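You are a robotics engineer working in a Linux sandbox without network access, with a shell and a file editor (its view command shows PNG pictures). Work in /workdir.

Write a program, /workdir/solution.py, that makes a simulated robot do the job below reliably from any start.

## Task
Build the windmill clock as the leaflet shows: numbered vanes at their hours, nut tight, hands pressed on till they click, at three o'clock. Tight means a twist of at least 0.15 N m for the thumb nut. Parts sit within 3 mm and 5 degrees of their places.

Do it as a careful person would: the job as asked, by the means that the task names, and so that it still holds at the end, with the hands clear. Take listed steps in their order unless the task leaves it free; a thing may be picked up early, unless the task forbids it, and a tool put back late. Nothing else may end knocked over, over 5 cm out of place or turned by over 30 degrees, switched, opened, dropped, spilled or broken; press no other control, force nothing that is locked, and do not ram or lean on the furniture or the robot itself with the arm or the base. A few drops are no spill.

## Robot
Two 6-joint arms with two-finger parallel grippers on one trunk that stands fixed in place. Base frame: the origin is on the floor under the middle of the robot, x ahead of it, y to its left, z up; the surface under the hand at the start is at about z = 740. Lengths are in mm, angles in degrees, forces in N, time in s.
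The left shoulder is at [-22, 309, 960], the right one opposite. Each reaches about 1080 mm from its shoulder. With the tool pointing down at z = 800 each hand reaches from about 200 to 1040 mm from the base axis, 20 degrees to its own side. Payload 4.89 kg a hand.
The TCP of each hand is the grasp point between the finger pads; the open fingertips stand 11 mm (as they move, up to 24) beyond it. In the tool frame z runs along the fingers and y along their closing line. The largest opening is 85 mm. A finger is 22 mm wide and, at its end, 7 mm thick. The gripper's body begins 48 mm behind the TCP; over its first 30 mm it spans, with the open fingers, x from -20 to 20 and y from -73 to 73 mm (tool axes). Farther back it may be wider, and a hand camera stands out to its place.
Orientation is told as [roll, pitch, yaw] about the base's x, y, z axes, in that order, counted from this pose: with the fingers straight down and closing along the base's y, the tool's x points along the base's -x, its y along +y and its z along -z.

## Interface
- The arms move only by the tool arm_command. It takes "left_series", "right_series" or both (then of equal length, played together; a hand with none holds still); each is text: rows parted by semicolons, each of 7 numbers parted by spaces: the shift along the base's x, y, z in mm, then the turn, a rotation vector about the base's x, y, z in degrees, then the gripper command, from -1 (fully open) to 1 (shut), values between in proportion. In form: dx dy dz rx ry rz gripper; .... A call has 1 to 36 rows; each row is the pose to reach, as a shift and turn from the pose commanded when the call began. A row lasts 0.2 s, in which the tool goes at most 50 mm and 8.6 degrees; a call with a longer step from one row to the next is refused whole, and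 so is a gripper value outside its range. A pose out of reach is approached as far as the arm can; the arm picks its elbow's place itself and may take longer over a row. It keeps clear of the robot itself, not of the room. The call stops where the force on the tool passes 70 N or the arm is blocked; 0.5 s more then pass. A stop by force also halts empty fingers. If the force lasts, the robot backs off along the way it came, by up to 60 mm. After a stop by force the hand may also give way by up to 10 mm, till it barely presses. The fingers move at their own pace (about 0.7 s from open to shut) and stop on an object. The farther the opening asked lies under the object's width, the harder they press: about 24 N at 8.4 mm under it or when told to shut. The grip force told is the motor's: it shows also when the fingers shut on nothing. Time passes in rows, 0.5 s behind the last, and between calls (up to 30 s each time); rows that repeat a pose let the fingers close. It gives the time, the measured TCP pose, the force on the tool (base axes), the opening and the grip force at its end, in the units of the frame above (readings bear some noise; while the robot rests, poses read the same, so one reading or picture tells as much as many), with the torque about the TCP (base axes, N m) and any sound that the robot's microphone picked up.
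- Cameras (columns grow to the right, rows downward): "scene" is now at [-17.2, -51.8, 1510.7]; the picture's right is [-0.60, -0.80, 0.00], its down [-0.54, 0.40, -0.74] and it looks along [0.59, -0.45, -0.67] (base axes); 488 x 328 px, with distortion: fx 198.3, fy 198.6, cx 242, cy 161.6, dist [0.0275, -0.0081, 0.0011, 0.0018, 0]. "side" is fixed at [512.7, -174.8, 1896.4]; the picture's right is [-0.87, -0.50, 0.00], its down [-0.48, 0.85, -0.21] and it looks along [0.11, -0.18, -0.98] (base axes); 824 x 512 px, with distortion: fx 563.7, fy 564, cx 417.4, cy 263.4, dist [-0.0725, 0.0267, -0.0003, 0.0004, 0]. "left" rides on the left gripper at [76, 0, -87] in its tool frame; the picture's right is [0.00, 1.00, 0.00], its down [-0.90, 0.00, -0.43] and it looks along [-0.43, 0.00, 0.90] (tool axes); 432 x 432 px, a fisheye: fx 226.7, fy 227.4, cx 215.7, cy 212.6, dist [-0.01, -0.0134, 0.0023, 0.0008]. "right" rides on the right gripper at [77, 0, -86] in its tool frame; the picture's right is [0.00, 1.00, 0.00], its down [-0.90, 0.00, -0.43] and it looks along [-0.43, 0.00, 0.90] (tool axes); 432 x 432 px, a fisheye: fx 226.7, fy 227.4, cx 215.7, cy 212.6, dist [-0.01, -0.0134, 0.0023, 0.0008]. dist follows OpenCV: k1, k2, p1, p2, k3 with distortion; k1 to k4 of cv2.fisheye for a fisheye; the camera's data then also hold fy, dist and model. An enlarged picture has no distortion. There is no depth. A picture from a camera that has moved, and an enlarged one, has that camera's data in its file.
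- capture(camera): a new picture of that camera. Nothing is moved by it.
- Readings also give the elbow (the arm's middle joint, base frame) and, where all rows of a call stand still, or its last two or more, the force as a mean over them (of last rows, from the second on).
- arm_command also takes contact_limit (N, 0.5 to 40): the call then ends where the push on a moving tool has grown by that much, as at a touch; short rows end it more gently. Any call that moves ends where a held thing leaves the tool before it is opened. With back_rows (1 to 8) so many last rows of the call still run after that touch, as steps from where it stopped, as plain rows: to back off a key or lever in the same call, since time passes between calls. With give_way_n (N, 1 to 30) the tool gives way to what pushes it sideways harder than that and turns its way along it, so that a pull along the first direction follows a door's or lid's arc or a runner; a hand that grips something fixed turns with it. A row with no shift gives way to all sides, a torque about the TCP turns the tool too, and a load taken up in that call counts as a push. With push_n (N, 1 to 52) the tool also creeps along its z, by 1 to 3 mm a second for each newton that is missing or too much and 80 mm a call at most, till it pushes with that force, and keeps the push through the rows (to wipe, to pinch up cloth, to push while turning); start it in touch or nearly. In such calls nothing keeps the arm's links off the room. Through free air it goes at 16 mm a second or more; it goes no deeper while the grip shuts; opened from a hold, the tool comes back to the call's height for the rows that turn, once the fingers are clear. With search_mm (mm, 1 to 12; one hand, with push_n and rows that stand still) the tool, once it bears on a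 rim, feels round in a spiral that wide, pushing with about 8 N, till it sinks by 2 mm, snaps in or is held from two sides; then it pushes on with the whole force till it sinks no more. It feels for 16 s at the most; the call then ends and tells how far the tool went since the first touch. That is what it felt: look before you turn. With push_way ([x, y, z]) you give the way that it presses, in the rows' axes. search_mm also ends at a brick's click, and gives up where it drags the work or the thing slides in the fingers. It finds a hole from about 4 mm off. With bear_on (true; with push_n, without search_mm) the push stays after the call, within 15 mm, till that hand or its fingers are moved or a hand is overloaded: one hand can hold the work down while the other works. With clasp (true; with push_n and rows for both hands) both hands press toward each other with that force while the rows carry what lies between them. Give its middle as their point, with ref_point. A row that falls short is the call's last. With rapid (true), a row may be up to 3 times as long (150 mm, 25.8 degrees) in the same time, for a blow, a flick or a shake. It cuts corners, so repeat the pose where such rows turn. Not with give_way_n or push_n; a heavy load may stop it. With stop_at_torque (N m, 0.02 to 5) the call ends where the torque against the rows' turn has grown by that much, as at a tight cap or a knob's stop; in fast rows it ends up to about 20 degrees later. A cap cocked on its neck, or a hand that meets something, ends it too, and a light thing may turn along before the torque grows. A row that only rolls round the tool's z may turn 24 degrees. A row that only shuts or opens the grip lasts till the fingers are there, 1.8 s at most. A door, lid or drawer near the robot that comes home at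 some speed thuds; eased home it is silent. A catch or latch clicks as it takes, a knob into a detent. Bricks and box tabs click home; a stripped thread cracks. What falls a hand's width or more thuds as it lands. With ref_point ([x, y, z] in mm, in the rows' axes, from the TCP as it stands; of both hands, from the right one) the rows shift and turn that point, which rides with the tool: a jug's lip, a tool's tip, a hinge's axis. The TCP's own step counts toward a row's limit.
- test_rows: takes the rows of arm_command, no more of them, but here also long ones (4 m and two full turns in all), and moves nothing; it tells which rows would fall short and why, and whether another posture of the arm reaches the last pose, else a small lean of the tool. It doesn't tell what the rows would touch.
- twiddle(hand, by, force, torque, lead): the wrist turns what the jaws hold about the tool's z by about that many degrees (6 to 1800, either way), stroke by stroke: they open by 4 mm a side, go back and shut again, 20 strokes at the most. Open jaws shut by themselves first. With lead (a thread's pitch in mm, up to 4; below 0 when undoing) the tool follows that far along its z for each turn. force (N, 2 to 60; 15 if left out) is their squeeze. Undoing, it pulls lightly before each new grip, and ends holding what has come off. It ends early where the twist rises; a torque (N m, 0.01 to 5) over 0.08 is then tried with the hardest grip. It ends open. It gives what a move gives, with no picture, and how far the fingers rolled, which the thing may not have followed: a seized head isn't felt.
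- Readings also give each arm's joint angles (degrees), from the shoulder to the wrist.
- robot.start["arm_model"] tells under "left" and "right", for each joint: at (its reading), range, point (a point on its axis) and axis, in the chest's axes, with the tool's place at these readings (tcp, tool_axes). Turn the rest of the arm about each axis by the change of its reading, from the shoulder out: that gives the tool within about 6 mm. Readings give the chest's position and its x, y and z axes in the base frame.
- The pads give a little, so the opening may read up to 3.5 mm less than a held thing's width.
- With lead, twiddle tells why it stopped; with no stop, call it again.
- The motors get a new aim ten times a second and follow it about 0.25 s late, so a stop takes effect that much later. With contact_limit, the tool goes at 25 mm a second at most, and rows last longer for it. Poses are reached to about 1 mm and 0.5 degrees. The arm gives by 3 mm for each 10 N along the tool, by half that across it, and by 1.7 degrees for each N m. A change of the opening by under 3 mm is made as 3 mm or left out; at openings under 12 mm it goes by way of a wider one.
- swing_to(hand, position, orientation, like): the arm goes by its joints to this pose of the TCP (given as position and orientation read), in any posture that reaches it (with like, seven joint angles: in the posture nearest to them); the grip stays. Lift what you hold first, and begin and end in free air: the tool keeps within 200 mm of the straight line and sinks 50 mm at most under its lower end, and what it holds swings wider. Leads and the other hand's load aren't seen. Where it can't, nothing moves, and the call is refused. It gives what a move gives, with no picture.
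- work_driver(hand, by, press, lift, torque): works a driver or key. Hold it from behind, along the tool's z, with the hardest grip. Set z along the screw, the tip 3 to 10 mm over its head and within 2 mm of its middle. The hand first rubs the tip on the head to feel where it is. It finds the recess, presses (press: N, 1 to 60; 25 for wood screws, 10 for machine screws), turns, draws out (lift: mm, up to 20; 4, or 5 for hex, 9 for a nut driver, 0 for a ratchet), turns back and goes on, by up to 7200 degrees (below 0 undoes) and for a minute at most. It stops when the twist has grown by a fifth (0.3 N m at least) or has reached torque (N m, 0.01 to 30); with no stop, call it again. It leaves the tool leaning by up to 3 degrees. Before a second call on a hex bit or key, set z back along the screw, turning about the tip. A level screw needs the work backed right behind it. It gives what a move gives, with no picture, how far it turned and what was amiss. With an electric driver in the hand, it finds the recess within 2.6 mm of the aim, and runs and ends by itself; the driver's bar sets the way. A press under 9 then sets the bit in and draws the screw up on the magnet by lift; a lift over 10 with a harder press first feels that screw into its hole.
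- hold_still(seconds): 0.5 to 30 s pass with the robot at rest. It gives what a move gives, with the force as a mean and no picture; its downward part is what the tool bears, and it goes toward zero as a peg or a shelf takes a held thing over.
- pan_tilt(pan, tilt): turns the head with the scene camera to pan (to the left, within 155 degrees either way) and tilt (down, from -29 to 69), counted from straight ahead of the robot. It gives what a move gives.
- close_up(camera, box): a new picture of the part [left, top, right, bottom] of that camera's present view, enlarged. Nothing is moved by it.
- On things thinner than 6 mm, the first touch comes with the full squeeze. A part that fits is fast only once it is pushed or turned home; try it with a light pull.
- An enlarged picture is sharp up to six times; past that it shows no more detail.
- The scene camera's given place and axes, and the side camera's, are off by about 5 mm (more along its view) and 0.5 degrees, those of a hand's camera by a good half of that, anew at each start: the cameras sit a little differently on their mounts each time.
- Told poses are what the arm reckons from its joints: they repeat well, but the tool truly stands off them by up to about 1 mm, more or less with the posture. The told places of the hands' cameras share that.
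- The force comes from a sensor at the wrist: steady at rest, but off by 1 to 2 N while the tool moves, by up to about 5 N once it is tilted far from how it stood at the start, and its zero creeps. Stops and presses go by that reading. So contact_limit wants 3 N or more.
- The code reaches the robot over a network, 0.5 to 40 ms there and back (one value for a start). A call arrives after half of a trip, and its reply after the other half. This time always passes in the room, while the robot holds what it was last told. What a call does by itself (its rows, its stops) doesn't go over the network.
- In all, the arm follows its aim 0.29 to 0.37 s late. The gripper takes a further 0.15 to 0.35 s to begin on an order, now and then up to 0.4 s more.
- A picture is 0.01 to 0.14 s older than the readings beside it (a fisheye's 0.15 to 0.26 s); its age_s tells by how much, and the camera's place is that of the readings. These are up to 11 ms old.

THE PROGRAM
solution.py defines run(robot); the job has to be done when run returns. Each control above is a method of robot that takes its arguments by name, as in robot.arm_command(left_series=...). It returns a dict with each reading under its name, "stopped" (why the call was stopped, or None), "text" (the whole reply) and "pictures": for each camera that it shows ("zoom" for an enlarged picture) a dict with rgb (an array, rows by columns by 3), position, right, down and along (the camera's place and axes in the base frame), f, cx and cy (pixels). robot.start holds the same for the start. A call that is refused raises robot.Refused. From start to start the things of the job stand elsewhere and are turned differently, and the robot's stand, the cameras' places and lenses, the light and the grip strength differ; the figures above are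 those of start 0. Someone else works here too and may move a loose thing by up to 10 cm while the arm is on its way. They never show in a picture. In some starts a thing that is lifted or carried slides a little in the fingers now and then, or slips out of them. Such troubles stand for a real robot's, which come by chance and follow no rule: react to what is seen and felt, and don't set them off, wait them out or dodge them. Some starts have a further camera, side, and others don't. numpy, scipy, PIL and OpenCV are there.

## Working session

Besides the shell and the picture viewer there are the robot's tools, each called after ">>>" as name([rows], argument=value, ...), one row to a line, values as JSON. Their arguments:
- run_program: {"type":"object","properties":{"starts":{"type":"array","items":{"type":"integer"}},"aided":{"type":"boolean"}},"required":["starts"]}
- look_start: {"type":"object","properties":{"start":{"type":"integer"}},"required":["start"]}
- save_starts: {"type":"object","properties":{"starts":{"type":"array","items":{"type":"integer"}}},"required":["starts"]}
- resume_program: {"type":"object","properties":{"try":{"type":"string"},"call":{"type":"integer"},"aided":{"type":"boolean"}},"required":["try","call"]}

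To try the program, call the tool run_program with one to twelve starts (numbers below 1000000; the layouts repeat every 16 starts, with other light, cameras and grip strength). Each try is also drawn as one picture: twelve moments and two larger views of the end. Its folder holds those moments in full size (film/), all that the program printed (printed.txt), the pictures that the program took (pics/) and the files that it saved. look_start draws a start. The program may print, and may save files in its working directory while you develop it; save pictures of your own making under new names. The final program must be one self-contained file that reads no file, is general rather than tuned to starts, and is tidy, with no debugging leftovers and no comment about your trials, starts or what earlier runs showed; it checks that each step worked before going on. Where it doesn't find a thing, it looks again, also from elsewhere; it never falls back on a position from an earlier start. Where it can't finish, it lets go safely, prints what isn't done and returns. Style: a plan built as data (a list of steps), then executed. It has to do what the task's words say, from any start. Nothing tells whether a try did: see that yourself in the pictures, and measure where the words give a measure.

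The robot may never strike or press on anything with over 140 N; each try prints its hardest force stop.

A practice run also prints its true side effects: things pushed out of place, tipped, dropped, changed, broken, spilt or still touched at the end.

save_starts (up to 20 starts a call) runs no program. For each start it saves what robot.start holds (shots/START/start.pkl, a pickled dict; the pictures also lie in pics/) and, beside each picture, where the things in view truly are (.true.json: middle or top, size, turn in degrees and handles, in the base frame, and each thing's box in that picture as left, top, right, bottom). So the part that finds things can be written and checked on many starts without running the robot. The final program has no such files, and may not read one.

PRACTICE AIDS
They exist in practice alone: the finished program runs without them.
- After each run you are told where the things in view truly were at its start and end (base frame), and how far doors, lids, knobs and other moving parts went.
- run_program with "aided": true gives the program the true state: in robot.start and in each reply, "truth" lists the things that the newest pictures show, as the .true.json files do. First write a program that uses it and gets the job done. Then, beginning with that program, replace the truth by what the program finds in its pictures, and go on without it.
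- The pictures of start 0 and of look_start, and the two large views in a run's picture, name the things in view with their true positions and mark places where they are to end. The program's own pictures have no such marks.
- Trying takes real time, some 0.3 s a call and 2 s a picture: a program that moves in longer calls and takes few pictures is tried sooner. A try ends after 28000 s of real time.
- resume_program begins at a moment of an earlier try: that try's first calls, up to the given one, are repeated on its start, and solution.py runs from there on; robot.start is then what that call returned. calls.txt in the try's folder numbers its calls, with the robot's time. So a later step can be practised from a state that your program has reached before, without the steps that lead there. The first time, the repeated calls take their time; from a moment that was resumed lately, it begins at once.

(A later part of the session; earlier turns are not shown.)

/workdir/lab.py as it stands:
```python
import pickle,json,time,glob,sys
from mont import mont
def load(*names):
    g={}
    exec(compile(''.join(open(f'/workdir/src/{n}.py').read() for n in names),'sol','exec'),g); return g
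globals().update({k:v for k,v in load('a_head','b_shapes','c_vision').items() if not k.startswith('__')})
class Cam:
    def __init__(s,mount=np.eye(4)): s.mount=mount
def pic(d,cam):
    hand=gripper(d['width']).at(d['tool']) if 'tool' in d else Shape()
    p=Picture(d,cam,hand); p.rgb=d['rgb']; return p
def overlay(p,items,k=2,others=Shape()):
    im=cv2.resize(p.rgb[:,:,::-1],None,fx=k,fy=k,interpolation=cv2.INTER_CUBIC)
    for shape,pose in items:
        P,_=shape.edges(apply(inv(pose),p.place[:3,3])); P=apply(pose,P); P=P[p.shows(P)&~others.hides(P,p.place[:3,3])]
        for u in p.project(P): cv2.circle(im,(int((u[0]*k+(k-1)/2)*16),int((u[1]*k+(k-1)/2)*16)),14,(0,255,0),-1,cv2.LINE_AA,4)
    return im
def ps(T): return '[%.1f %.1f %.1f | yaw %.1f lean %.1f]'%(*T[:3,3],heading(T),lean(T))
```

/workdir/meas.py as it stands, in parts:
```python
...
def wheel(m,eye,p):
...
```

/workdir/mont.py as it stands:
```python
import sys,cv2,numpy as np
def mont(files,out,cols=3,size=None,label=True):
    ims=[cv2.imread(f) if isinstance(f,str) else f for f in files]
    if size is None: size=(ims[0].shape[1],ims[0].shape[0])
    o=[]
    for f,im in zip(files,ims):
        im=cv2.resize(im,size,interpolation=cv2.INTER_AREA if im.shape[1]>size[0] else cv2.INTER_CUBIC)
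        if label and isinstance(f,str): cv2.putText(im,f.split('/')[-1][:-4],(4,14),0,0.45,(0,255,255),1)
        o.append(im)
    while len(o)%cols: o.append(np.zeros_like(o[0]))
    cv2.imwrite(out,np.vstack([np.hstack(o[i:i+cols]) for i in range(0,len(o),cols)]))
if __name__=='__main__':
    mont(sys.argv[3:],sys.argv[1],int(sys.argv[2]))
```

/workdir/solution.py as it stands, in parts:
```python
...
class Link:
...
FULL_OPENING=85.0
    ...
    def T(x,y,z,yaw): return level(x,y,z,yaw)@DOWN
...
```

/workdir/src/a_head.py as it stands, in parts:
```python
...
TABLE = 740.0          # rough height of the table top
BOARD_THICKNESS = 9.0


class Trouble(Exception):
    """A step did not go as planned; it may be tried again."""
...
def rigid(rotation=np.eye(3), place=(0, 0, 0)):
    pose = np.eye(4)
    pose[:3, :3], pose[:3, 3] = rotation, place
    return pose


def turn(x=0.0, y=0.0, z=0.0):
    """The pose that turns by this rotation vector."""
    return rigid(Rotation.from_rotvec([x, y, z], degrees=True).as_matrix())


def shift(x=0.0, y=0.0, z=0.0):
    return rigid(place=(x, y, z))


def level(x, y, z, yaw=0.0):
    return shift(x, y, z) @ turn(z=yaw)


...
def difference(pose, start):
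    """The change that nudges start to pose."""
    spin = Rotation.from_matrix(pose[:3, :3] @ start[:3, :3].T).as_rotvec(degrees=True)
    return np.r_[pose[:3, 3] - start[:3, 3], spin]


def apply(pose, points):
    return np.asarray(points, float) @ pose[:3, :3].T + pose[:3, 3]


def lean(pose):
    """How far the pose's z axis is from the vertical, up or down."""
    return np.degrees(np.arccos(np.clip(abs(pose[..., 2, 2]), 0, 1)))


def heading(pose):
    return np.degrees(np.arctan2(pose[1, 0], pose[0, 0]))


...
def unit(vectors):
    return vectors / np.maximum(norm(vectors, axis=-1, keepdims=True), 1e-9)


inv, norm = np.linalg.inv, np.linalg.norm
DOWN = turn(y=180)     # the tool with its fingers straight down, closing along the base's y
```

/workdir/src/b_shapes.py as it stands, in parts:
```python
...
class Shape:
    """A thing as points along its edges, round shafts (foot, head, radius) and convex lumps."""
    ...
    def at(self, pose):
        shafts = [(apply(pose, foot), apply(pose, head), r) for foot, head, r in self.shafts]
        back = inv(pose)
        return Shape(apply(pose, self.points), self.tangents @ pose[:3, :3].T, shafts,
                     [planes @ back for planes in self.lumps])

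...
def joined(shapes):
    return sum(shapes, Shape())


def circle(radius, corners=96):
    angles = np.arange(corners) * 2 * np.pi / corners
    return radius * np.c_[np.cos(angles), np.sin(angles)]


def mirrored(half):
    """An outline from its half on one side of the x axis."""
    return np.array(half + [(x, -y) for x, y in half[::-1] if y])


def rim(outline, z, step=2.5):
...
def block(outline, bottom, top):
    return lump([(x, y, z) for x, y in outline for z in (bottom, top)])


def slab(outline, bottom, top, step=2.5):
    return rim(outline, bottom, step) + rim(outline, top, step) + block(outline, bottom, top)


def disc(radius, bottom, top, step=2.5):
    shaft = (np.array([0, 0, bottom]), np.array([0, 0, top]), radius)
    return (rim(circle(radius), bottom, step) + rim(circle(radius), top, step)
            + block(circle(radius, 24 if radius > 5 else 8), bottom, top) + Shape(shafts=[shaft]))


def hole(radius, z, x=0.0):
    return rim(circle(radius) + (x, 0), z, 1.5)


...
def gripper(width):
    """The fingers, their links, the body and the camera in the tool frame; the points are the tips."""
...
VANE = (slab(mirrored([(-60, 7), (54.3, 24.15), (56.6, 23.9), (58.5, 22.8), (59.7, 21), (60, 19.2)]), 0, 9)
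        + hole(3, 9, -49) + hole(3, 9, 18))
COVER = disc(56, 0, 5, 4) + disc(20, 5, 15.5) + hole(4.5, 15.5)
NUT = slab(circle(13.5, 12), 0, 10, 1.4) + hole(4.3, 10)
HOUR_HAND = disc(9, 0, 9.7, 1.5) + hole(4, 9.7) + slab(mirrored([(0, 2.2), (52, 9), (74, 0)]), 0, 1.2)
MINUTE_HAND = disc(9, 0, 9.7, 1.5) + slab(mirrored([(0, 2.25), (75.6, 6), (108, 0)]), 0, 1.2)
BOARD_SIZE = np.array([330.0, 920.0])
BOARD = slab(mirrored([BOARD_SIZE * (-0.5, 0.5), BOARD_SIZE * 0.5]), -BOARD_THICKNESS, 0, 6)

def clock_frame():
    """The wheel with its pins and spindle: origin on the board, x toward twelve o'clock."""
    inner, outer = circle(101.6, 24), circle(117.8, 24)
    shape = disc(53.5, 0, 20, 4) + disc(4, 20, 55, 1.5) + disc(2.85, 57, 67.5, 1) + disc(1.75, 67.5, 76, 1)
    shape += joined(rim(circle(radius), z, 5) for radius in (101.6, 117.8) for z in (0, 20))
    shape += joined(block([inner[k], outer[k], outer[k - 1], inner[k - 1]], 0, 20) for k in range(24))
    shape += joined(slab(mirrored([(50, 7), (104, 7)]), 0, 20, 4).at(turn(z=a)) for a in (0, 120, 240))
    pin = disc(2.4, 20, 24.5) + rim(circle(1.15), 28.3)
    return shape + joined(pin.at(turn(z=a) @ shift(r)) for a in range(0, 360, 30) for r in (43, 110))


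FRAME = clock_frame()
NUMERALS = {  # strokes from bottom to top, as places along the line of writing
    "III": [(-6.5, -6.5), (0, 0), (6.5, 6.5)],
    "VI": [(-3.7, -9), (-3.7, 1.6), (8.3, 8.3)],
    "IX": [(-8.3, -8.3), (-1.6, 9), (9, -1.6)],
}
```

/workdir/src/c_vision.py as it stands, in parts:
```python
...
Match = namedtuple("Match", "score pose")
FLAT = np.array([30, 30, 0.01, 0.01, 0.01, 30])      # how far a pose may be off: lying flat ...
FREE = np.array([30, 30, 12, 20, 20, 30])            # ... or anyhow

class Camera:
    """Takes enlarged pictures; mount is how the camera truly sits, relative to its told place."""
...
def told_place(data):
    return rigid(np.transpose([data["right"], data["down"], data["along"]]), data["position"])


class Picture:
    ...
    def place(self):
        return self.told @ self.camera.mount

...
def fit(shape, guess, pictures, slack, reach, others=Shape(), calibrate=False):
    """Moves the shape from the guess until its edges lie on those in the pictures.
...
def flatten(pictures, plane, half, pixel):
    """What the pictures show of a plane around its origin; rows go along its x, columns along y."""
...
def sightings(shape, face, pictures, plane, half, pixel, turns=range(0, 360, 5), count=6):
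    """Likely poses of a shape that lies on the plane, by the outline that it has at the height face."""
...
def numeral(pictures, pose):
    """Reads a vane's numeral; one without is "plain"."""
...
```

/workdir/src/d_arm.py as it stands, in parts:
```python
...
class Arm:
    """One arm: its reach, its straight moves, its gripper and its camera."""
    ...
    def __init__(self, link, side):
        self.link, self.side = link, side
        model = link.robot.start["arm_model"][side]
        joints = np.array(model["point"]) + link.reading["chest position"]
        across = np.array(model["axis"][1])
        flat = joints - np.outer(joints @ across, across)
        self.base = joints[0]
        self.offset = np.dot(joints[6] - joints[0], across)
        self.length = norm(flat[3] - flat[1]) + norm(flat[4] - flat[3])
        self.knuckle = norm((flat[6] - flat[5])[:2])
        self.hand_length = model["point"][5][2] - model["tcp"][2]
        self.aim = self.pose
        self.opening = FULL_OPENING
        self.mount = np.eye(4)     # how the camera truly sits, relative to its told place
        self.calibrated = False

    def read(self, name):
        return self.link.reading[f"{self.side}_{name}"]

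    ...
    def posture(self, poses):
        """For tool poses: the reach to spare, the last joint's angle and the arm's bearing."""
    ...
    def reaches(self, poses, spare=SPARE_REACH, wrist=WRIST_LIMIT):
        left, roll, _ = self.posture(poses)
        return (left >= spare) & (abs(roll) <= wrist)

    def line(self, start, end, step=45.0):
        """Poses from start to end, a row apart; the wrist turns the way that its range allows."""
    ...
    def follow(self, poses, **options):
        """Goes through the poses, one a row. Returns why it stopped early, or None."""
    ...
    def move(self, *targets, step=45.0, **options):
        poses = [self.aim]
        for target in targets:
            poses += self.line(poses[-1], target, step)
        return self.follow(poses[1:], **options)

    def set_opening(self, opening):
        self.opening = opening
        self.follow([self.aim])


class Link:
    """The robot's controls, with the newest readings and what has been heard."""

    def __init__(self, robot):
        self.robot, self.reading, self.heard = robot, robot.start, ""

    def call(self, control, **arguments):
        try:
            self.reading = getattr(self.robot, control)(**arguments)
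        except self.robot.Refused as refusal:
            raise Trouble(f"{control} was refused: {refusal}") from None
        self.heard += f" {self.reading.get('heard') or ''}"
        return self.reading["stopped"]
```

View /workdir/tmp/a.png

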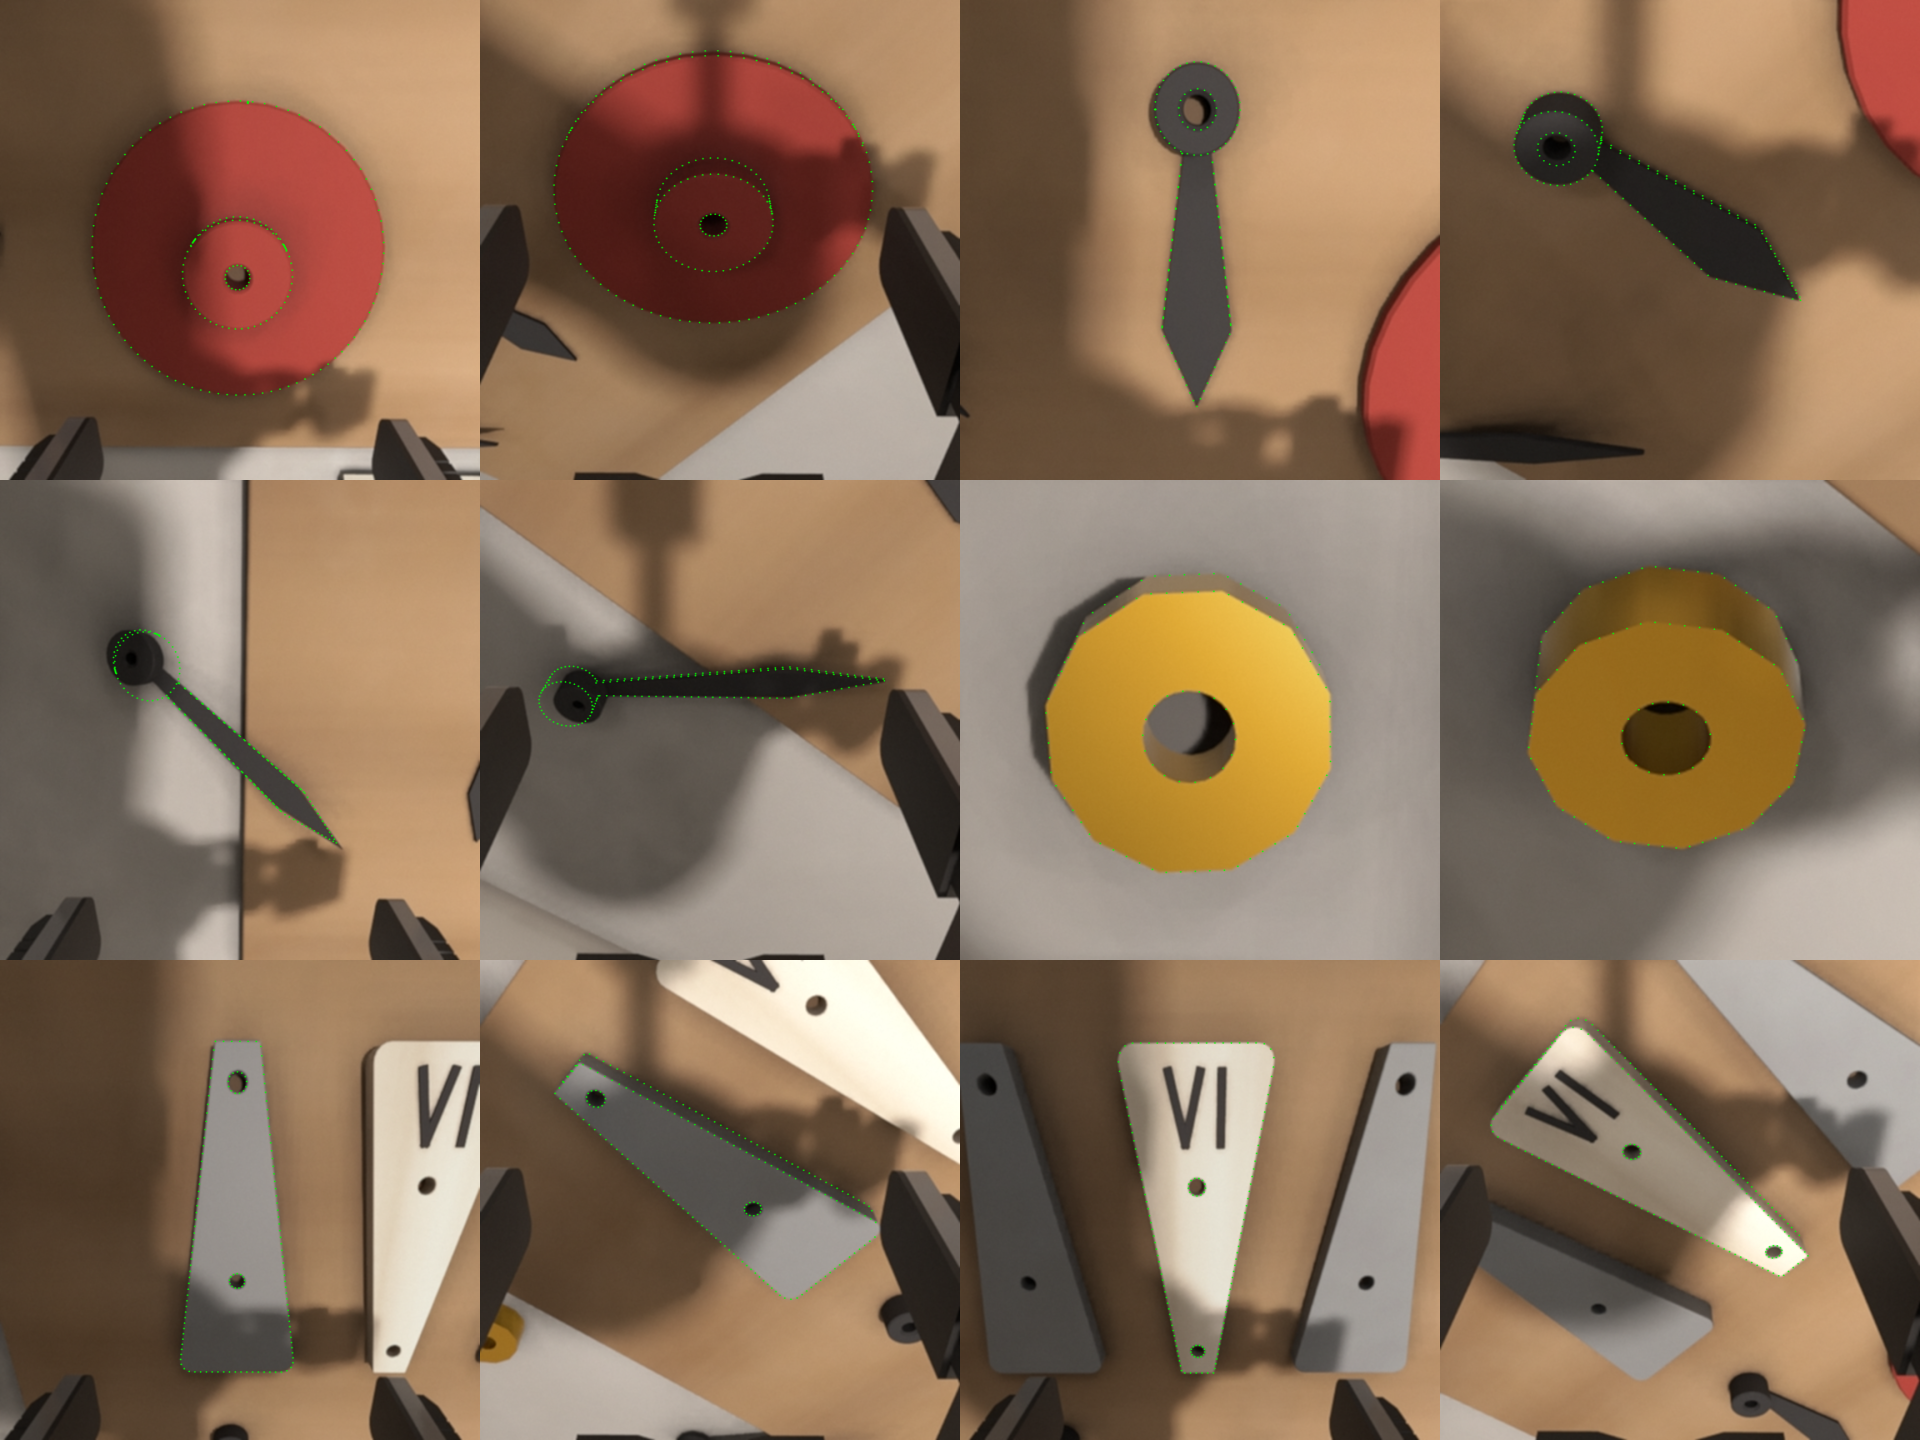

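```bash
cd /workdir && python3 - <<'E'
s=open('src/b_shapes.py').read()
old=s[s.index("def disc("):s.index("def hole(")]
new='''def shaft(radius, bottom, top):
    return (block(circle(radius, 24 if radius > 5 else 8), bottom, top)
            + Shape(shafts=[(np.array([0, 0, bottom]), np.array([0, 0, top]), radius)]))


def disc(radius, bottom, top, step=2.5):
    return shaft(radius, bottom, top) + rim(circle(radius), bottom, step) + rim(circle(radius), top, step)


'''
s=s.replace(old,new)
old=s[s.index("HOUR_HAND ="):s.index("BOARD_SIZE =")]
new='''HOUR_HAND = disc(9, 0, 9.7, 1.5) + hole(4, 9.7) + rim(mirrored([(0, 2.2), (52, 9), (74, 0)]), 0.6)
MINUTE_HAND = disc(9, 0, 9.7, 1.5) + hole(1.9, 9.7) + rim(mirrored([(0, 2.25), (75.6, 6), (108, 0)]), 0.6)
'''
s=s.replace(old,new)
old=s[s.index("def clock_frame("):s.index("FRAME = clock")]
new='''def clock_frame():
    """The wheel with its pins and spindle: origin on the board, x toward twelve o'clock."""
    inner, outer = circle(102.6, 24), circle(117.8, 24)
    shape = disc(53.5, 0, 20, 4) + shaft(4, 20, 55) + disc(2.85, 57, 67.5, 1) + shaft(1.75, 67.5, 75)
    shape += joined(rim(circle(radius), z, 5) for radius in (101.6, 117.8) for z in (1, 20))
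    shape += joined(block([inner[k], outer[k], outer[k - 1], inner[k - 1]], 1, 20) for k in range(24))
    shape += joined(slab(mirrored([(50, 6), (104, 6)]), 4, 17.5, 4).at(turn(z=a)) for a in (0, 120, 240))
    pin = shaft(2.4, 20, 24.6) + rim(circle(2.4), 20) + rim(circle(1.15), 28)
    return shape + joined(pin.at(turn(z=a) @ shift(r)) for a in range(0, 360, 30) for r in (43, 110))


'''
s=s.replace(old,new)
s+='''

# What the program knows of a kind of part: its shape, the height of its plainest outline, the turn
# after which it looks the same and where it sits on the wheel when it points at twelve.
Model = namedtuple("Model", "shape face symmetry seat")
VANE_MODEL = Model(VANE, 9, 360, shift(92, 0, 20))
MODELS = {
    **{name: VANE_MODEL for name in (*NUMERALS, "plain")},
    "cover": Model(COVER, 5, 10, shift(z=29)),
    "nut": Model(NUT, 10, 30, shift(z=45)),
    "hour hand": Model(HOUR_HAND, 0.6, 360, shift(z=57.5)),
    "minute hand": Model(MINUTE_HAND, 0.6, 360, shift(z=68)),
}
Part = namedtuple("Part", "kind pose")


def shape_of(parts):
    return joined(MODELS[part.kind].shape.at(part.pose) for part in parts)


def seat(kind, hour):
    return turn(z=-30 * hour) @ MODELS[kind].seat
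'''
open('src/b_shapes.py','w').write(s)

s=open('src/a_head.py').read()
s=s.replace("BOARD_THICKNESS = 9.0\n","BOARD_THICKNESS = 9.0\nFULL_OPENING = 85.0\n")
open('src/a_head.py','w').write(s)

s=open('src/d_arm.py').read()
s="\n\n"+s
s=s.replace('''        self.opening = FULL_OPENING
        self.mount = np.eye(4)     # how the camera truly sits, relative to its told place
        self.calibrated = False
''','''        self.opening = FULL_OPENING
        self.camera = Camera(link.robot, side)
        self.lens = inv(self.pose) @ told_place(self.camera.native)
        self.calibrated = False
''')
old=s[s.index("    def set_opening("):s.index("class Link")]
new='''    def within_reach(self, pose):
        """The pose, drawn toward the arm's base as far as needed."""
        short = max(self.SPARE_REACH / 2 - self.posture(pose)[0], 0)
        return shift(*unit((self.base - pose[:3, 3]) * (1, 1, 0)) * 1.2 * short) @ pose

    def travel(self, pose, height):
        """Up to this height at least, across and down to the pose."""
        height = max(height, min(self.aim[2, 3], pose[2, 3]))
        above = [self.within_reach(shift(z=max(height - p[2, 3], 0)) @ p) for p in (self.aim, pose)]
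        if self.move(*above, pose):
            raise Trouble(f"the {self.side} arm met something on its way")

    def set_opening(self, opening):
        self.opening = opening
        command = 1 - 2 * np.clip(opening / FULL_OPENING, 0, 1)
        self.link.call("arm_command", **{f"{self.side}_series": f"0 0 0 0 0 0 {command:.3f}"})

    def rest(self, seconds=0.5):
        self.link.call("hold_still", seconds=seconds)

    def picture(self, points=None):
        return self.camera.picture(self.pose @ self.lens, points, gripper(self.width).at(self.pose))


'''
s=s.replace(old,new)
s=s.replace('''        for target in targets:
            poses += self.line(poses[-1], target, step)
        return self.follow(poses[1:], **options)''','''        for target in targets:
            if abs(difference(target, poses[-1])).max() > 0.05:
                poses += self.line(poses[-1], target, step)
        return self.follow(poses[1:] or poses, **options)''')
open('src/d_arm.py','w').write(s)
E
cat > src/e_scene.py <<'E'


# ---------------------------------------------------------------- where things are

def box(centre, *half):
    """The corners of a box around a point, or around a pose's origin."""
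    corners = np.array(list(itertools.product(*((-h, h) for h in half))), float)
    return apply(centre, corners) if np.ndim(centre) == 2 else corners + centre


def middle(part):
    points = MODELS[part.kind].shape.points
    return apply(part.pose, (points.min(0) + points.max(0)) / 2)


class Scene:
    """What is known of the board, the wheel and the loose parts, and how it is found out."""

    HAND_CORNERS = np.array([(x, y, -48, 1) for x in (-25, 25) for y in (-73, 73)]
                            + [(105, y, -90, 1) for y in (-25, 25)]).T
    TRAVEL_HEIGHT = 125.0      # of the TCP over the board: the fingers clear the spindle
    FOUND = 0.45               # the least score of a part that counts as seen
    WHEEL_FOUND = 0.4

    def __init__(self, link):
        self.link, self.arms = link, [Arm(link, "right"), Arm(link, "left")]
        self.board = self.wheel = self.working = None
        self.loose = []                                       # parts, in the base frame
        self.mounted = [Part("plain", seat("plain", 12))]     # parts, in the wheel's frame

    @property
    def clock(self):
        return FRAME + shape_of(self.mounted)

    def ground(self, points):
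        """The height of the board or the table under the points."""
        on_board = (abs(apply(inv(self.board), points)[..., :2]) < BOARD_SIZE / 2).all(-1)
        return self.board[2, 3] - BOARD_THICKNESS * ~on_board

    def overhang(self, tools):
        """A cost for a hand that sticks out beyond the board, where other things stand."""
        corners = (inv(self.board) @ tools @ self.HAND_CORNERS)[..., :2, :]
        behind = corners[..., 0, :].max(-1) - BOARD_SIZE[0] / 2 - 15
        beside = abs(corners[..., 1, :]).max(-1) - BOARD_SIZE[1] / 2 - 70
        return 1.5 * behind.clip(0) + 0.3 * beside.clip(0)

    def travel(self, arm, pose):
        """Moves the empty hand to the pose, once the other arm is out of the way."""
        if self.working is not arm:
            self.park(self.arms[arm is self.arms[0]])
            self.working = arm
        arm.travel(pose, self.board[2, 3] + self.TRAVEL_HEIGHT)

    def park(self, arm):
        pose = level(*arm.base[:2] + (400, 0), TABLE + 290) @ DOWN
        if abs(difference(pose, arm.aim)).max() > 5:
            arm.travel(pose, TABLE + 200)

    def viewpoint(self, arm, target, distance, yaws, least_tilt=0):
        """The best pose from which the arm's camera looks down on the target, and its cost."""
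        outward = np.cross((0, 0, -1), unit((target - arm.base) * (1, 1, 0)))
        options = list(itertools.product(range(least_tilt, 41, 10), enumerate(yaws)))
        back = shift(*-arm.lens[:3, 3] - (0, 0, distance))
        poses = np.array([shift(*target) @ turn(*outward * tilt) @ turn(z=yaw) @ DOWN @ back
                          for tilt, (_, yaw) in options])
        costs = [tilt + 2 * rank for tilt, (rank, _) in options] + self.overhang(poses)
        costs[~arm.reaches(poses)] = np.inf
        return costs.min(), poses[costs.argmin()]

    def view(self, target, distance, yaws=None, arm=None, least_tilt=0):
        """Brings a hand's camera over the target. Returns that arm."""
        choices = []
        for each in [arm] if arm else self.arms:
            turns = yaws or heading(each.aim @ DOWN) + np.array([0, 40, -40, 80, -80, 130, -130, 180])
            cost, pose = self.viewpoint(each, target, distance, turns, least_tilt)
            cost += 0.05 * norm(target - each.base) + 8 * (each is not self.working)
            choices.append((cost, pose, each))
        cost, pose, arm = min(choices, key=lambda choice: choice[0])
        if cost == np.inf:
            raise Trouble(f"no camera gets a view of {target.round()}")
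        if not arm.calibrated:
            self.calibrate(arm)
        self.travel(arm, pose)
        return arm

    # ------------------------------------------------------------ the wheel

    def spot_wheel(self):
        """Finds the wheel roughly, from wherever the cameras are; else from other places."""
        head, plane = Camera(self.link.robot, "scene"), level(700, -100, TABLE + BOARD_THICKNESS)
        for pan in (None, 0, -45, 45):
            if pan is not None:
                self.link.call("pan_tilt", pan=pan, tilt=45)
                for arm, side in zip(self.arms, (-1, 1)):
                    arm.travel(level(450, side * (420 - abs(pan) * 4), TABLE + 330) @ DOWN, TABLE + 300)
            whole = head.picture()
            cameras = [lambda points: head.picture(whole.told, points)] + [a.picture for a in self.arms]
            for picture, closer in zip([whole, None, None], cameras):
                for rough in sightings(self.clock, 20, [picture or closer(None)], plane, (450, 800), 4, count=3):
                    match = self.search_wheel([closer(box(rough.pose, 170, 170, 20))], rough.pose, 40)
                    if match.score > self.WHEEL_FOUND:
                        self.wheel = self.board = match.pose
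                        return
        raise Trouble("the clock frame is nowhere to be seen")

    def search_wheel(self, pictures, near, reach):
        clock = self.clock
        guesses = sightings(clock, 20, pictures, near, (130 + reach, 130 + reach), 2, count=3)
        matches = [fit(clock, guess.pose, pictures, FLAT, 6) for guess in guesses]
        return max(matches, key=lambda match: match.score, default=Match(0.0, near))

    def find_wheel(self, arm):
        """Looks for the wheel around the place where it was."""
        for distance, tilt in ((300, 0), (400, 10)):
            self.view(self.wheel[:3, 3], distance, arm=arm, least_tilt=tilt)
            match = self.search_wheel([arm.picture(box(self.wheel, 200, 240, 20))], self.wheel, 130)
            match = fit(self.clock, match.pose, [arm.picture(box(match.pose, 150, 150, 20))], FLAT, 4)
            if match.score > self.WHEEL_FOUND:
                self.wheel = match.pose
                return
        raise Trouble("the clock frame is not where it was")

    def calibrate(self, arm):
        """Finds how the camera sits on the hand, from several views of the wheel."""
        arm.calibrated = True
        for _ in range(3):
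            arm.camera.mount = np.eye(4)
            self.find_wheel(arm)
            pictures, clock = [], self.clock
            for distance, yaw, tilt in ((260, 0, 0), (190, 100, 0), (210, 0, 30), (190, -100, 0)):
                yaw += arm.posture(arm.aim)[2]
                self.view(apply(self.wheel, (0, 0, 20)), distance, [yaw, yaw + 25, yaw - 25], arm, tilt)
                pictures += [arm.picture(box(self.wheel @ shift(z=20), h, h, 10)) for h in (125, 55)]
            match = Match(0.0, self.wheel)
            for reach in (6, 2):
                match = fit(clock, match.pose, pictures, (10, 10, 3, 0.01, 0.01, 5), reach, calibrate=True)
            if min(fit(clock, match.pose, [picture], np.full(6, 0.01), 0).score for picture in pictures) > 0.25:
                self.wheel = match.pose
                self.board = shift(z=self.wheel[2, 3] - self.board[2, 3]) @ self.board
                return
        arm.calibrated = False
        raise Trouble(f"the {arm.side} camera could not be calibrated")

    # ------------------------------------------------------------ loose parts

    def survey(self, station, yaw=0):
        """Notes the loose parts around this place on the board, in place of those known there."""
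        plane, half = self.board @ shift(*station), (220, 270)
        yaw += heading(self.board)
        arm = self.view(plane[:3, 3], 400, [yaw, yaw + 180])
        tiles = [arm.picture(box(plane @ shift(x * 105, y * 130), 115, 140, 0))
                 for x in (-1, 1) for y in (-1, 1)]
        return tiles
E
cat > exp/spy.py <<'E'


import time as _time, pickle as _pickle, traceback as _tb
class Spy:
    def __init__(s, robot):
        s._r=robot; s.start=robot.start; s.Refused=robot.Refused; s.last=robot.start; s.pics=[]; s.tag=''; s.t0=_time.time(); s.n=0
    def __getattr__(s, name):
        f=getattr(s._r,name)
        def call(**kw):
            r=f(**kw); s.n+=1
            if name in ('close_up','capture'):
                d=dict(list(r['pictures'].values())[0]); c=kw['camera']; d.update(cam=c,tag=s.tag,box=kw.get('box'),call=s.n)
                if c in ('left','right'):
                    spin=Rotation.from_euler('xyz',s.last[c+'_orientation'],degrees=True).as_matrix()
                    d.update(tool=rigid(spin,s.last[c+'_position'])@DOWN,width=s.last[c+'_width'])
                s.pics.append(d)
            else: s.last=r
            return r
        return call
    def save(s): _pickle.dump(s.pics,open('pics.pkl','wb'))
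def ps(T): return '[%.1f %.1f %.1f | yaw %.1f lean %.1f]'%(*T[:3,3],heading(T),lean(T))
E
cat > exp/s1.py <<'E'
def run(robot):
    spy=Spy(robot); S=Scene(Link(spy))
    try:
        spy.tag='spot'; S.spot_wheel(); print('spot',ps(S.wheel),len(spy.pics))
        for st in ((0,-330),(0,330)):
            spy.tag='cal'; n=len(spy.pics); S.survey(st); 
            for d in spy.pics[-4:]: d['tag']='survey'
            a=S.working; print(a.side,len(spy.pics)-n,ps(S.wheel),difference(a.camera.mount,np.eye(4)).round(2),ps(a.pose),spy.last['t'],int(_time.time()-spy.t0))
        _pickle.dump(dict(wheel=S.wheel,board=S.board,**{a.side:a.camera.mount for a in S.arms}),open('state.pkl','wb'))
    except Exception: print(_tb.format_exc()[-600:])
    spy.save()
E
cat src/a_head.py src/b_shapes.py src/c_vision.py src/d_arm.py src/e_scene.py exp/spy.py exp/s1.py > solution.py; python3 -c "import solution"
```

```text
(no output)
```

>>> run_program(starts=[0,13])

```text
start 0: the program ran to its end; ended at 35 s after 37 calls; force stops 0; side effects: none; picture: runs/015_start0/film.png
truly, at the start (base frame, mm): plain vane middle [439.0, -551.0, 753.0], turned -135.0 degrees; plain vane middle [743.0, -247.0, 753.0], turned -135.0 degrees; number three vane middle [902.0, -314.0, 754.0], turned 45.0 degrees; plain vane middle [345.0, -645.0, 753.0], turned -135.0 degrees; plain vane middle [789.0, -201.0, 753.0], turned 45.0 degrees; number six vane middle [392.0, -598.0, 754.0], turned 45.0 degrees; plain vane middle [934.0, -92.0, 753.0], turned 149.0 degrees; plain vane middle [856.0, -360.0, 753.0], turned -135.0 degrees; number nine vane middle [836.0, -154.0, 754.0], turned -135.0 degrees; plain vane middle [949.0, -267.0, 753.0], turned -135.0 degrees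; plain vane middle [1027.0, -177.0, 749.0], turned -135.0 degrees; hub cover middle [562.0, -712.0, 757.0], turned 20.0 degrees; thumb nut middle [311.0, -713.0, 754.0], turned 162.0 degrees; hour hand middle [440.0, -744.0, 754.0], turned -45.0 degrees; minute hand middle [351.0, -794.0, 754.0], turned 93.0 degrees
truly, at the end (base frame, mm): plain vane middle [439.0, -551.0, 753.0], turned -135.0 degrees; plain vane middle [743.0, -247.0, 753.0], turned -135.0 degrees; number three vane middle [902.0, -314.0, 754.0], turned 45.0 degrees; plain vane middle [345.0, -645.0, 753.0], turned -135.0 degrees; plain vane middle [789.0, -201.0, 753.0], turned 45.0 degrees; number six vane middle [392.0, -598.0, 754.0], turned 45.0 degrees; plain vane middle [934.0, -92.0, 753.0], turned 149.0 degrees; plain vane middle [856.0, -360.0, 753.0], turned -135.0 degrees; number nine vane middle [836.0, -154.0, 754.0], turned -135.0 degrees; plain vane middle [949.0, -267.0, 753.0], turned -135.0 degrees; plain vane middle [1027.0, -177.0, 749.0], turned -135.0 degrees; hub cover middle [562.0, -712.0, 757.0], turned 20.0 degrees; thumb nut middle [311.0, -713.0, 754.0], turned 162.0 degrees; hour hand middle [440.0, -744.0, 754.0], turned -45.0 degrees; minute hand middle [351.0, -794.0, 754.0], turned 93.0 degrees
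spot [649.8 -458.8 749.0 | yaw -45.4 lean 0.0] 10
right 14 [650.9 -461.0 749.9 | yaw -45.5 lean 0.0] [-0.29  4.35  1.96  0.11 -0.11  0.49] [470.0 -745.3 1062.0 | yaw 134.5 lean 0.2] 27.1 53
right 4 [650.9 -461.0 749.9 | yaw -45.5 lean 0.0] [-0.29  4.35  1.96  0.11 -0.11  0.49] [829.0 -173.1 1062.8 | yaw -45.1 lean 0.3] 34.6 62

start 13: the program ran to its end; ended at 61 s after 44 calls; force stops 0; side effects: none; picture: runs/015_start13/film.png
truly, at the start (base frame, mm): plain vane middle [800.0, -180.0, 753.0], turned -90.0 degrees; plain vane middle [800.0, 250.0, 753.0], turned -90.0 degrees; number three vane middle [960.0, 316.0, 754.0], turned 90.0 degrees; plain vane middle [800.0, -312.0, 753.0], turned -90.0 degrees; plain vane middle [800.0, 316.0, 753.0], turned 90.0 degrees; number six vane middle [800.0, -246.0, 754.0], turned 90.0 degrees; plain vane middle [786.0, 482.0, 753.0], turned -87.0 degrees; plain vane middle [960.0, 250.0, 753.0], turned -90.0 degrees; number nine vane middle [800.0, 382.0, 754.0], turned -90.0 degrees; plain vane middle [960.0, 382.0, 753.0], turned -90.0 degrees; plain vane middle [960.0, 448.0, 753.0], turned 90.0 degrees; hub cover middle [959.0, -215.0, 757.0], turned -89.0 degrees; thumb nut middle [812.0, -401.0, 754.0], turned 47.0 degrees; hour hand middle [938.0, -315.0, 754.0], turned 0.0 degrees; minute hand middle [965.0, -434.0, 754.0], turned 151.0 degrees
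truly, at the end (base frame, mm): plain vane middle [800.0, -180.0, 753.0], turned -90.0 degrees; plain vane middle [800.0, 250.0, 753.0], turned -90.0 degrees; number three vane middle [960.0, 316.0, 754.0], turned 90.0 degrees; plain vane middle [800.0, -312.0, 753.0], turned -90.0 degrees; plain vane middle [800.0, 316.0, 753.0], turned 90.0 degrees; number six vane middle [800.0, -246.0, 754.0], turned 90.0 degrees; plain vane middle [786.0, 482.0, 753.0], turned -87.0 degrees; plain vane middle [960.0, 250.0, 753.0], turned -90.0 degrees; number nine vane middle [800.0, 382.0, 754.0], turned -90.0 degrees; plain vane middle [960.0, 382.0, 753.0], turned -90.0 degrees; plain vane middle [960.0, 448.0, 753.0], turned 90.0 degrees; hub cover middle [959.0, -215.0, 757.0], turned -89.0 degrees; thumb nut middle [812.0, -401.0, 754.0], turned 47.0 degrees; hour hand middle [938.0, -315.0, 754.0], turned 0.0 degrees; minute hand middle [965.0, -434.0, 754.0], turned 151.0 degrees; door middle [100.0, -622.0, 999.0], turned to 0.0 degrees (shut 0.0, open 100.0)
truly, parts that move: door turns from 0 (shut) to 100 (open) degrees: 0 at the start, 0 to 0 on the way, 0 at the end
spot [873.7 36.0 749.0 | yaw -0.1 lean 0.0] 2
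right 14 [884.9 36.4 749.7 | yaw 0.0 lean 0.0] [ 0.86 -1.25  4.86  0.28 -0.11  0.05] [895.0 -303.5 1069.9 | yaw 179.8 lean 9.9] 29.7 47
left 14 [884.5 34.9 749.1 | yaw 0.1 lean 0.0] [ 1.67 -3.27  4.64 -0.26 -0.11 -0.08] [895.4 369.7 1071.7 | yaw 179.8 lean 9.9] 60.7 92
```

```bash
cd /workdir && cat > tmp/t4.py <<'E'
from lab import *
ims=[]
for r in ('015_start0','015_start13'):
    D=pickle.load(open(f'runs/{r}/pics.pkl','rb')); st=pickle.load(open(f'runs/{r}/state.pkl','rb'))
    S=[d for d in D if d['tag']=='survey']
    for k in (0,4):
        cam=Cam(st[S[k]['cam']]); P=[pic(d,cam) for d in S[k:k+4]]
        im,known=flatten(P,st['board']@shift(0,-330 if k==0 else 330,0),(220,270),0.7)
        ims.append(im[::-1,::-1,::-1].astype(np.uint8).copy()); print([round(p.focal) for p in P],st['board'][:3,3])
mont([ims[1],ims[0],ims[3],ims[2]],'tmp/a.png',2)
E
python3 < tmp/t4.py
```

```text
[195, 193, 474, 479] [ 649.81345145 -458.76912274  749.87019733]
[481, 478, 194, 195] [ 649.81345145 -458.76912274  749.87019733]
[195, 194, 464, 489] [873.74394495  36.02821078 749.10207108]
[195, 193, 480, 476] [873.74394495  36.02821078 749.10207108]
```

View /workdir/tmp/a.png

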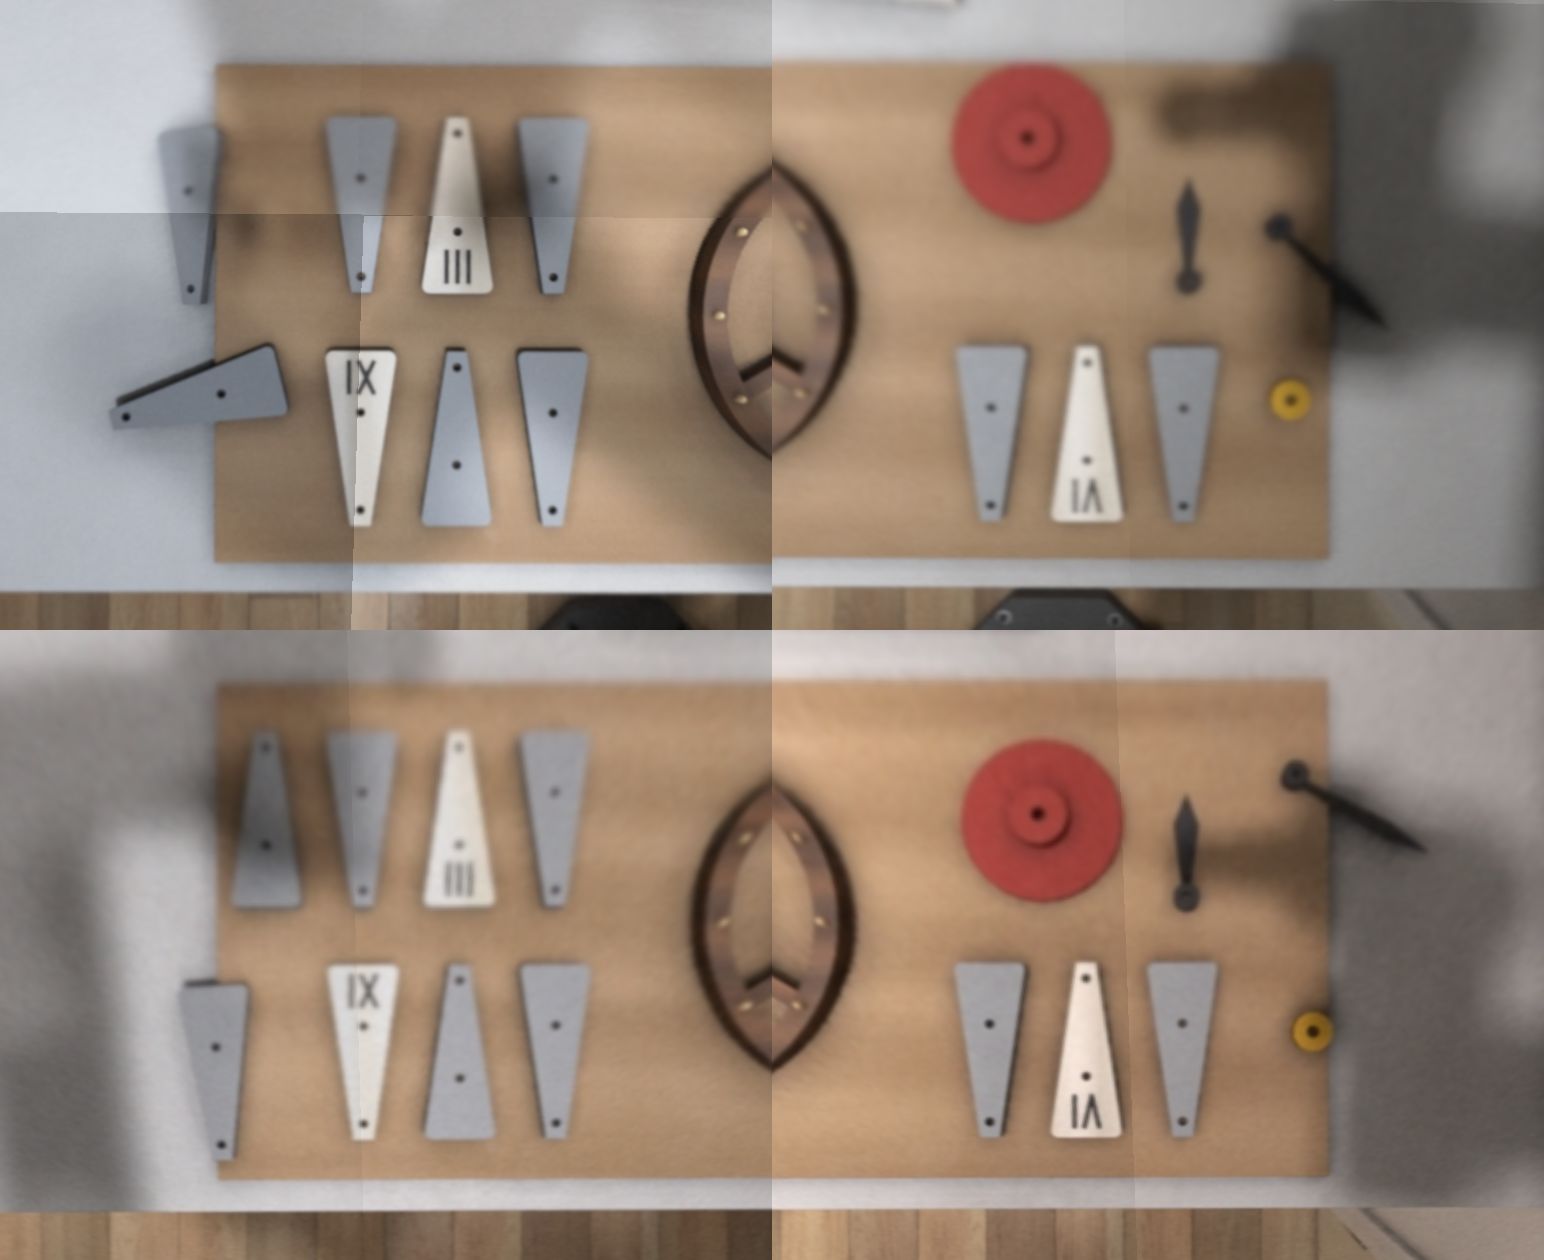

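```bash
cd /workdir && python3 - <<'E'
s=open('src/b_shapes.py').read()
s=s.replace("[330.0, 920.0]","[350.0, 900.0]")
open('src/b_shapes.py','w').write(s)
s=open('src/e_scene.py').read()
s=s.replace("back = shift(*-arm.lens[:3, 3] - (0, 0, distance))","back = shift(*-arm.lens[:3, 3] - distance * unit(np.array([-0.14, 0, 1])))")
s=s[:s.index("    def survey(")]+'''    def locate(self, kind, guess, pictures):
        """Fits a part near the guess: lying flat, else leaning on the board's edge, else on top of things."""
        shape, eye = MODELS[kind].shape, pictures[0].place[:3, 3]
        pivot = middle(Part(kind, guess))
        flat = shift(*pivot) @ turn(z=heading(guess)) @ shift(*-middle(Part(kind, np.eye(4))))
        others = Shape(lumps=self.clock.at(self.wheel).lumps if self.on_wheel(pivot, 220) else ())

        def raised(pose, height):
            return shift(*(pivot - eye) * height / (pivot - eye)[2]) @ pose

        def resting(pose, height):
            for _ in range(2):
                points = apply(pose, shape.points)
                pose = raised(pose, (self.ground(points) - points[:, 2]).max() + height)
            return pose

        def tilted(*angles):
            return [shift(*pivot) @ turn(*angle * way) @ shift(*-pivot) @ flat
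                    for angle in angles for way in circle(1, 8)]

        top = self.board[2, 3] - flat[2, 3]
        stages = [(FLAT, [raised(flat, top), raised(flat, top - BOARD_THICKNESS)]),
                  (FREE, [guess] + [resting(pose, 0) for pose in tilted(8, 20, 35)])]
        if others.lumps or any(0 < norm(middle(part) - pivot) < 60 for part in self.loose if part.kind != kind):
            stages.append((FREE, [resting(pose, h) for pose in [flat] + tilted(15) for h in (10, 20, 30, 45)]))
        best = Match(0.0, guess)
        for stage, (slack, starts) in enumerate(stages):
            if best.score < 0.8:
                score, pose = max((fit(shape, start, pictures, slack, 4) for start in starts),
                                  key=lambda match: match.score)
                best = max(best, Match(score - 0.04 * stage, pose), key=lambda match: match.score)
        return best

    def on_wheel(self, point, radius):
        return norm((point - self.wheel[:3, 3])[:2]) < radius

    def recognise(self, pictures, plane, half, kinds):
        """The parts of these kinds that the pictures show around the plane's origin, best first."""
        found = []
        for model, kind in {id(MODELS[kind]): kind for kind in kinds}.items():
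            model = MODELS[kind]
            for guess in sightings(model.shape, model.face, pictures, plane, half, 1.3,
                                   range(0, model.symmetry, 5), 16 if model is VANE_MODEL else 4):
                score, pose = self.locate(kind, guess.pose, pictures)
                name = numeral(pictures, pose) if model is VANE_MODEL else kind
                found.append((score, Part(name or "plain", pose), guess.score))
        return sorted(found, key=lambda item: -item[0])

    def survey(self, station, yaw=0):
        """Notes the loose parts around this place on the board, in place of those known there."""
        plane, half = self.board @ shift(*station), (220, 270)
        yaw += heading(self.board)
        arm = self.view(plane[:3, 3], 500, [yaw, yaw + 180])
        tiles = [arm.picture(box(plane @ shift(x * 105, y * 130), 115, 140, 0))
                 for x in (-1, 1) for y in (-1, 1)]
        return tiles
'''
open('src/e_scene.py','w').write(s)
s=open('src/c_vision.py').read()
s=s.replace("FREE = np.array([30, 30, 12, 20, 20, 30]) ","FREE = np.array([30, 30, 4, 12, 12, 30])  ")
open('src/c_vision.py','w').write(s)
E
cat src/a_head.py src/b_shapes.py src/c_vision.py src/d_arm.py src/e_scene.py exp/spy.py exp/s1.py > solution.py; python3 -c "import solution"
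```

```text
(no output)
```

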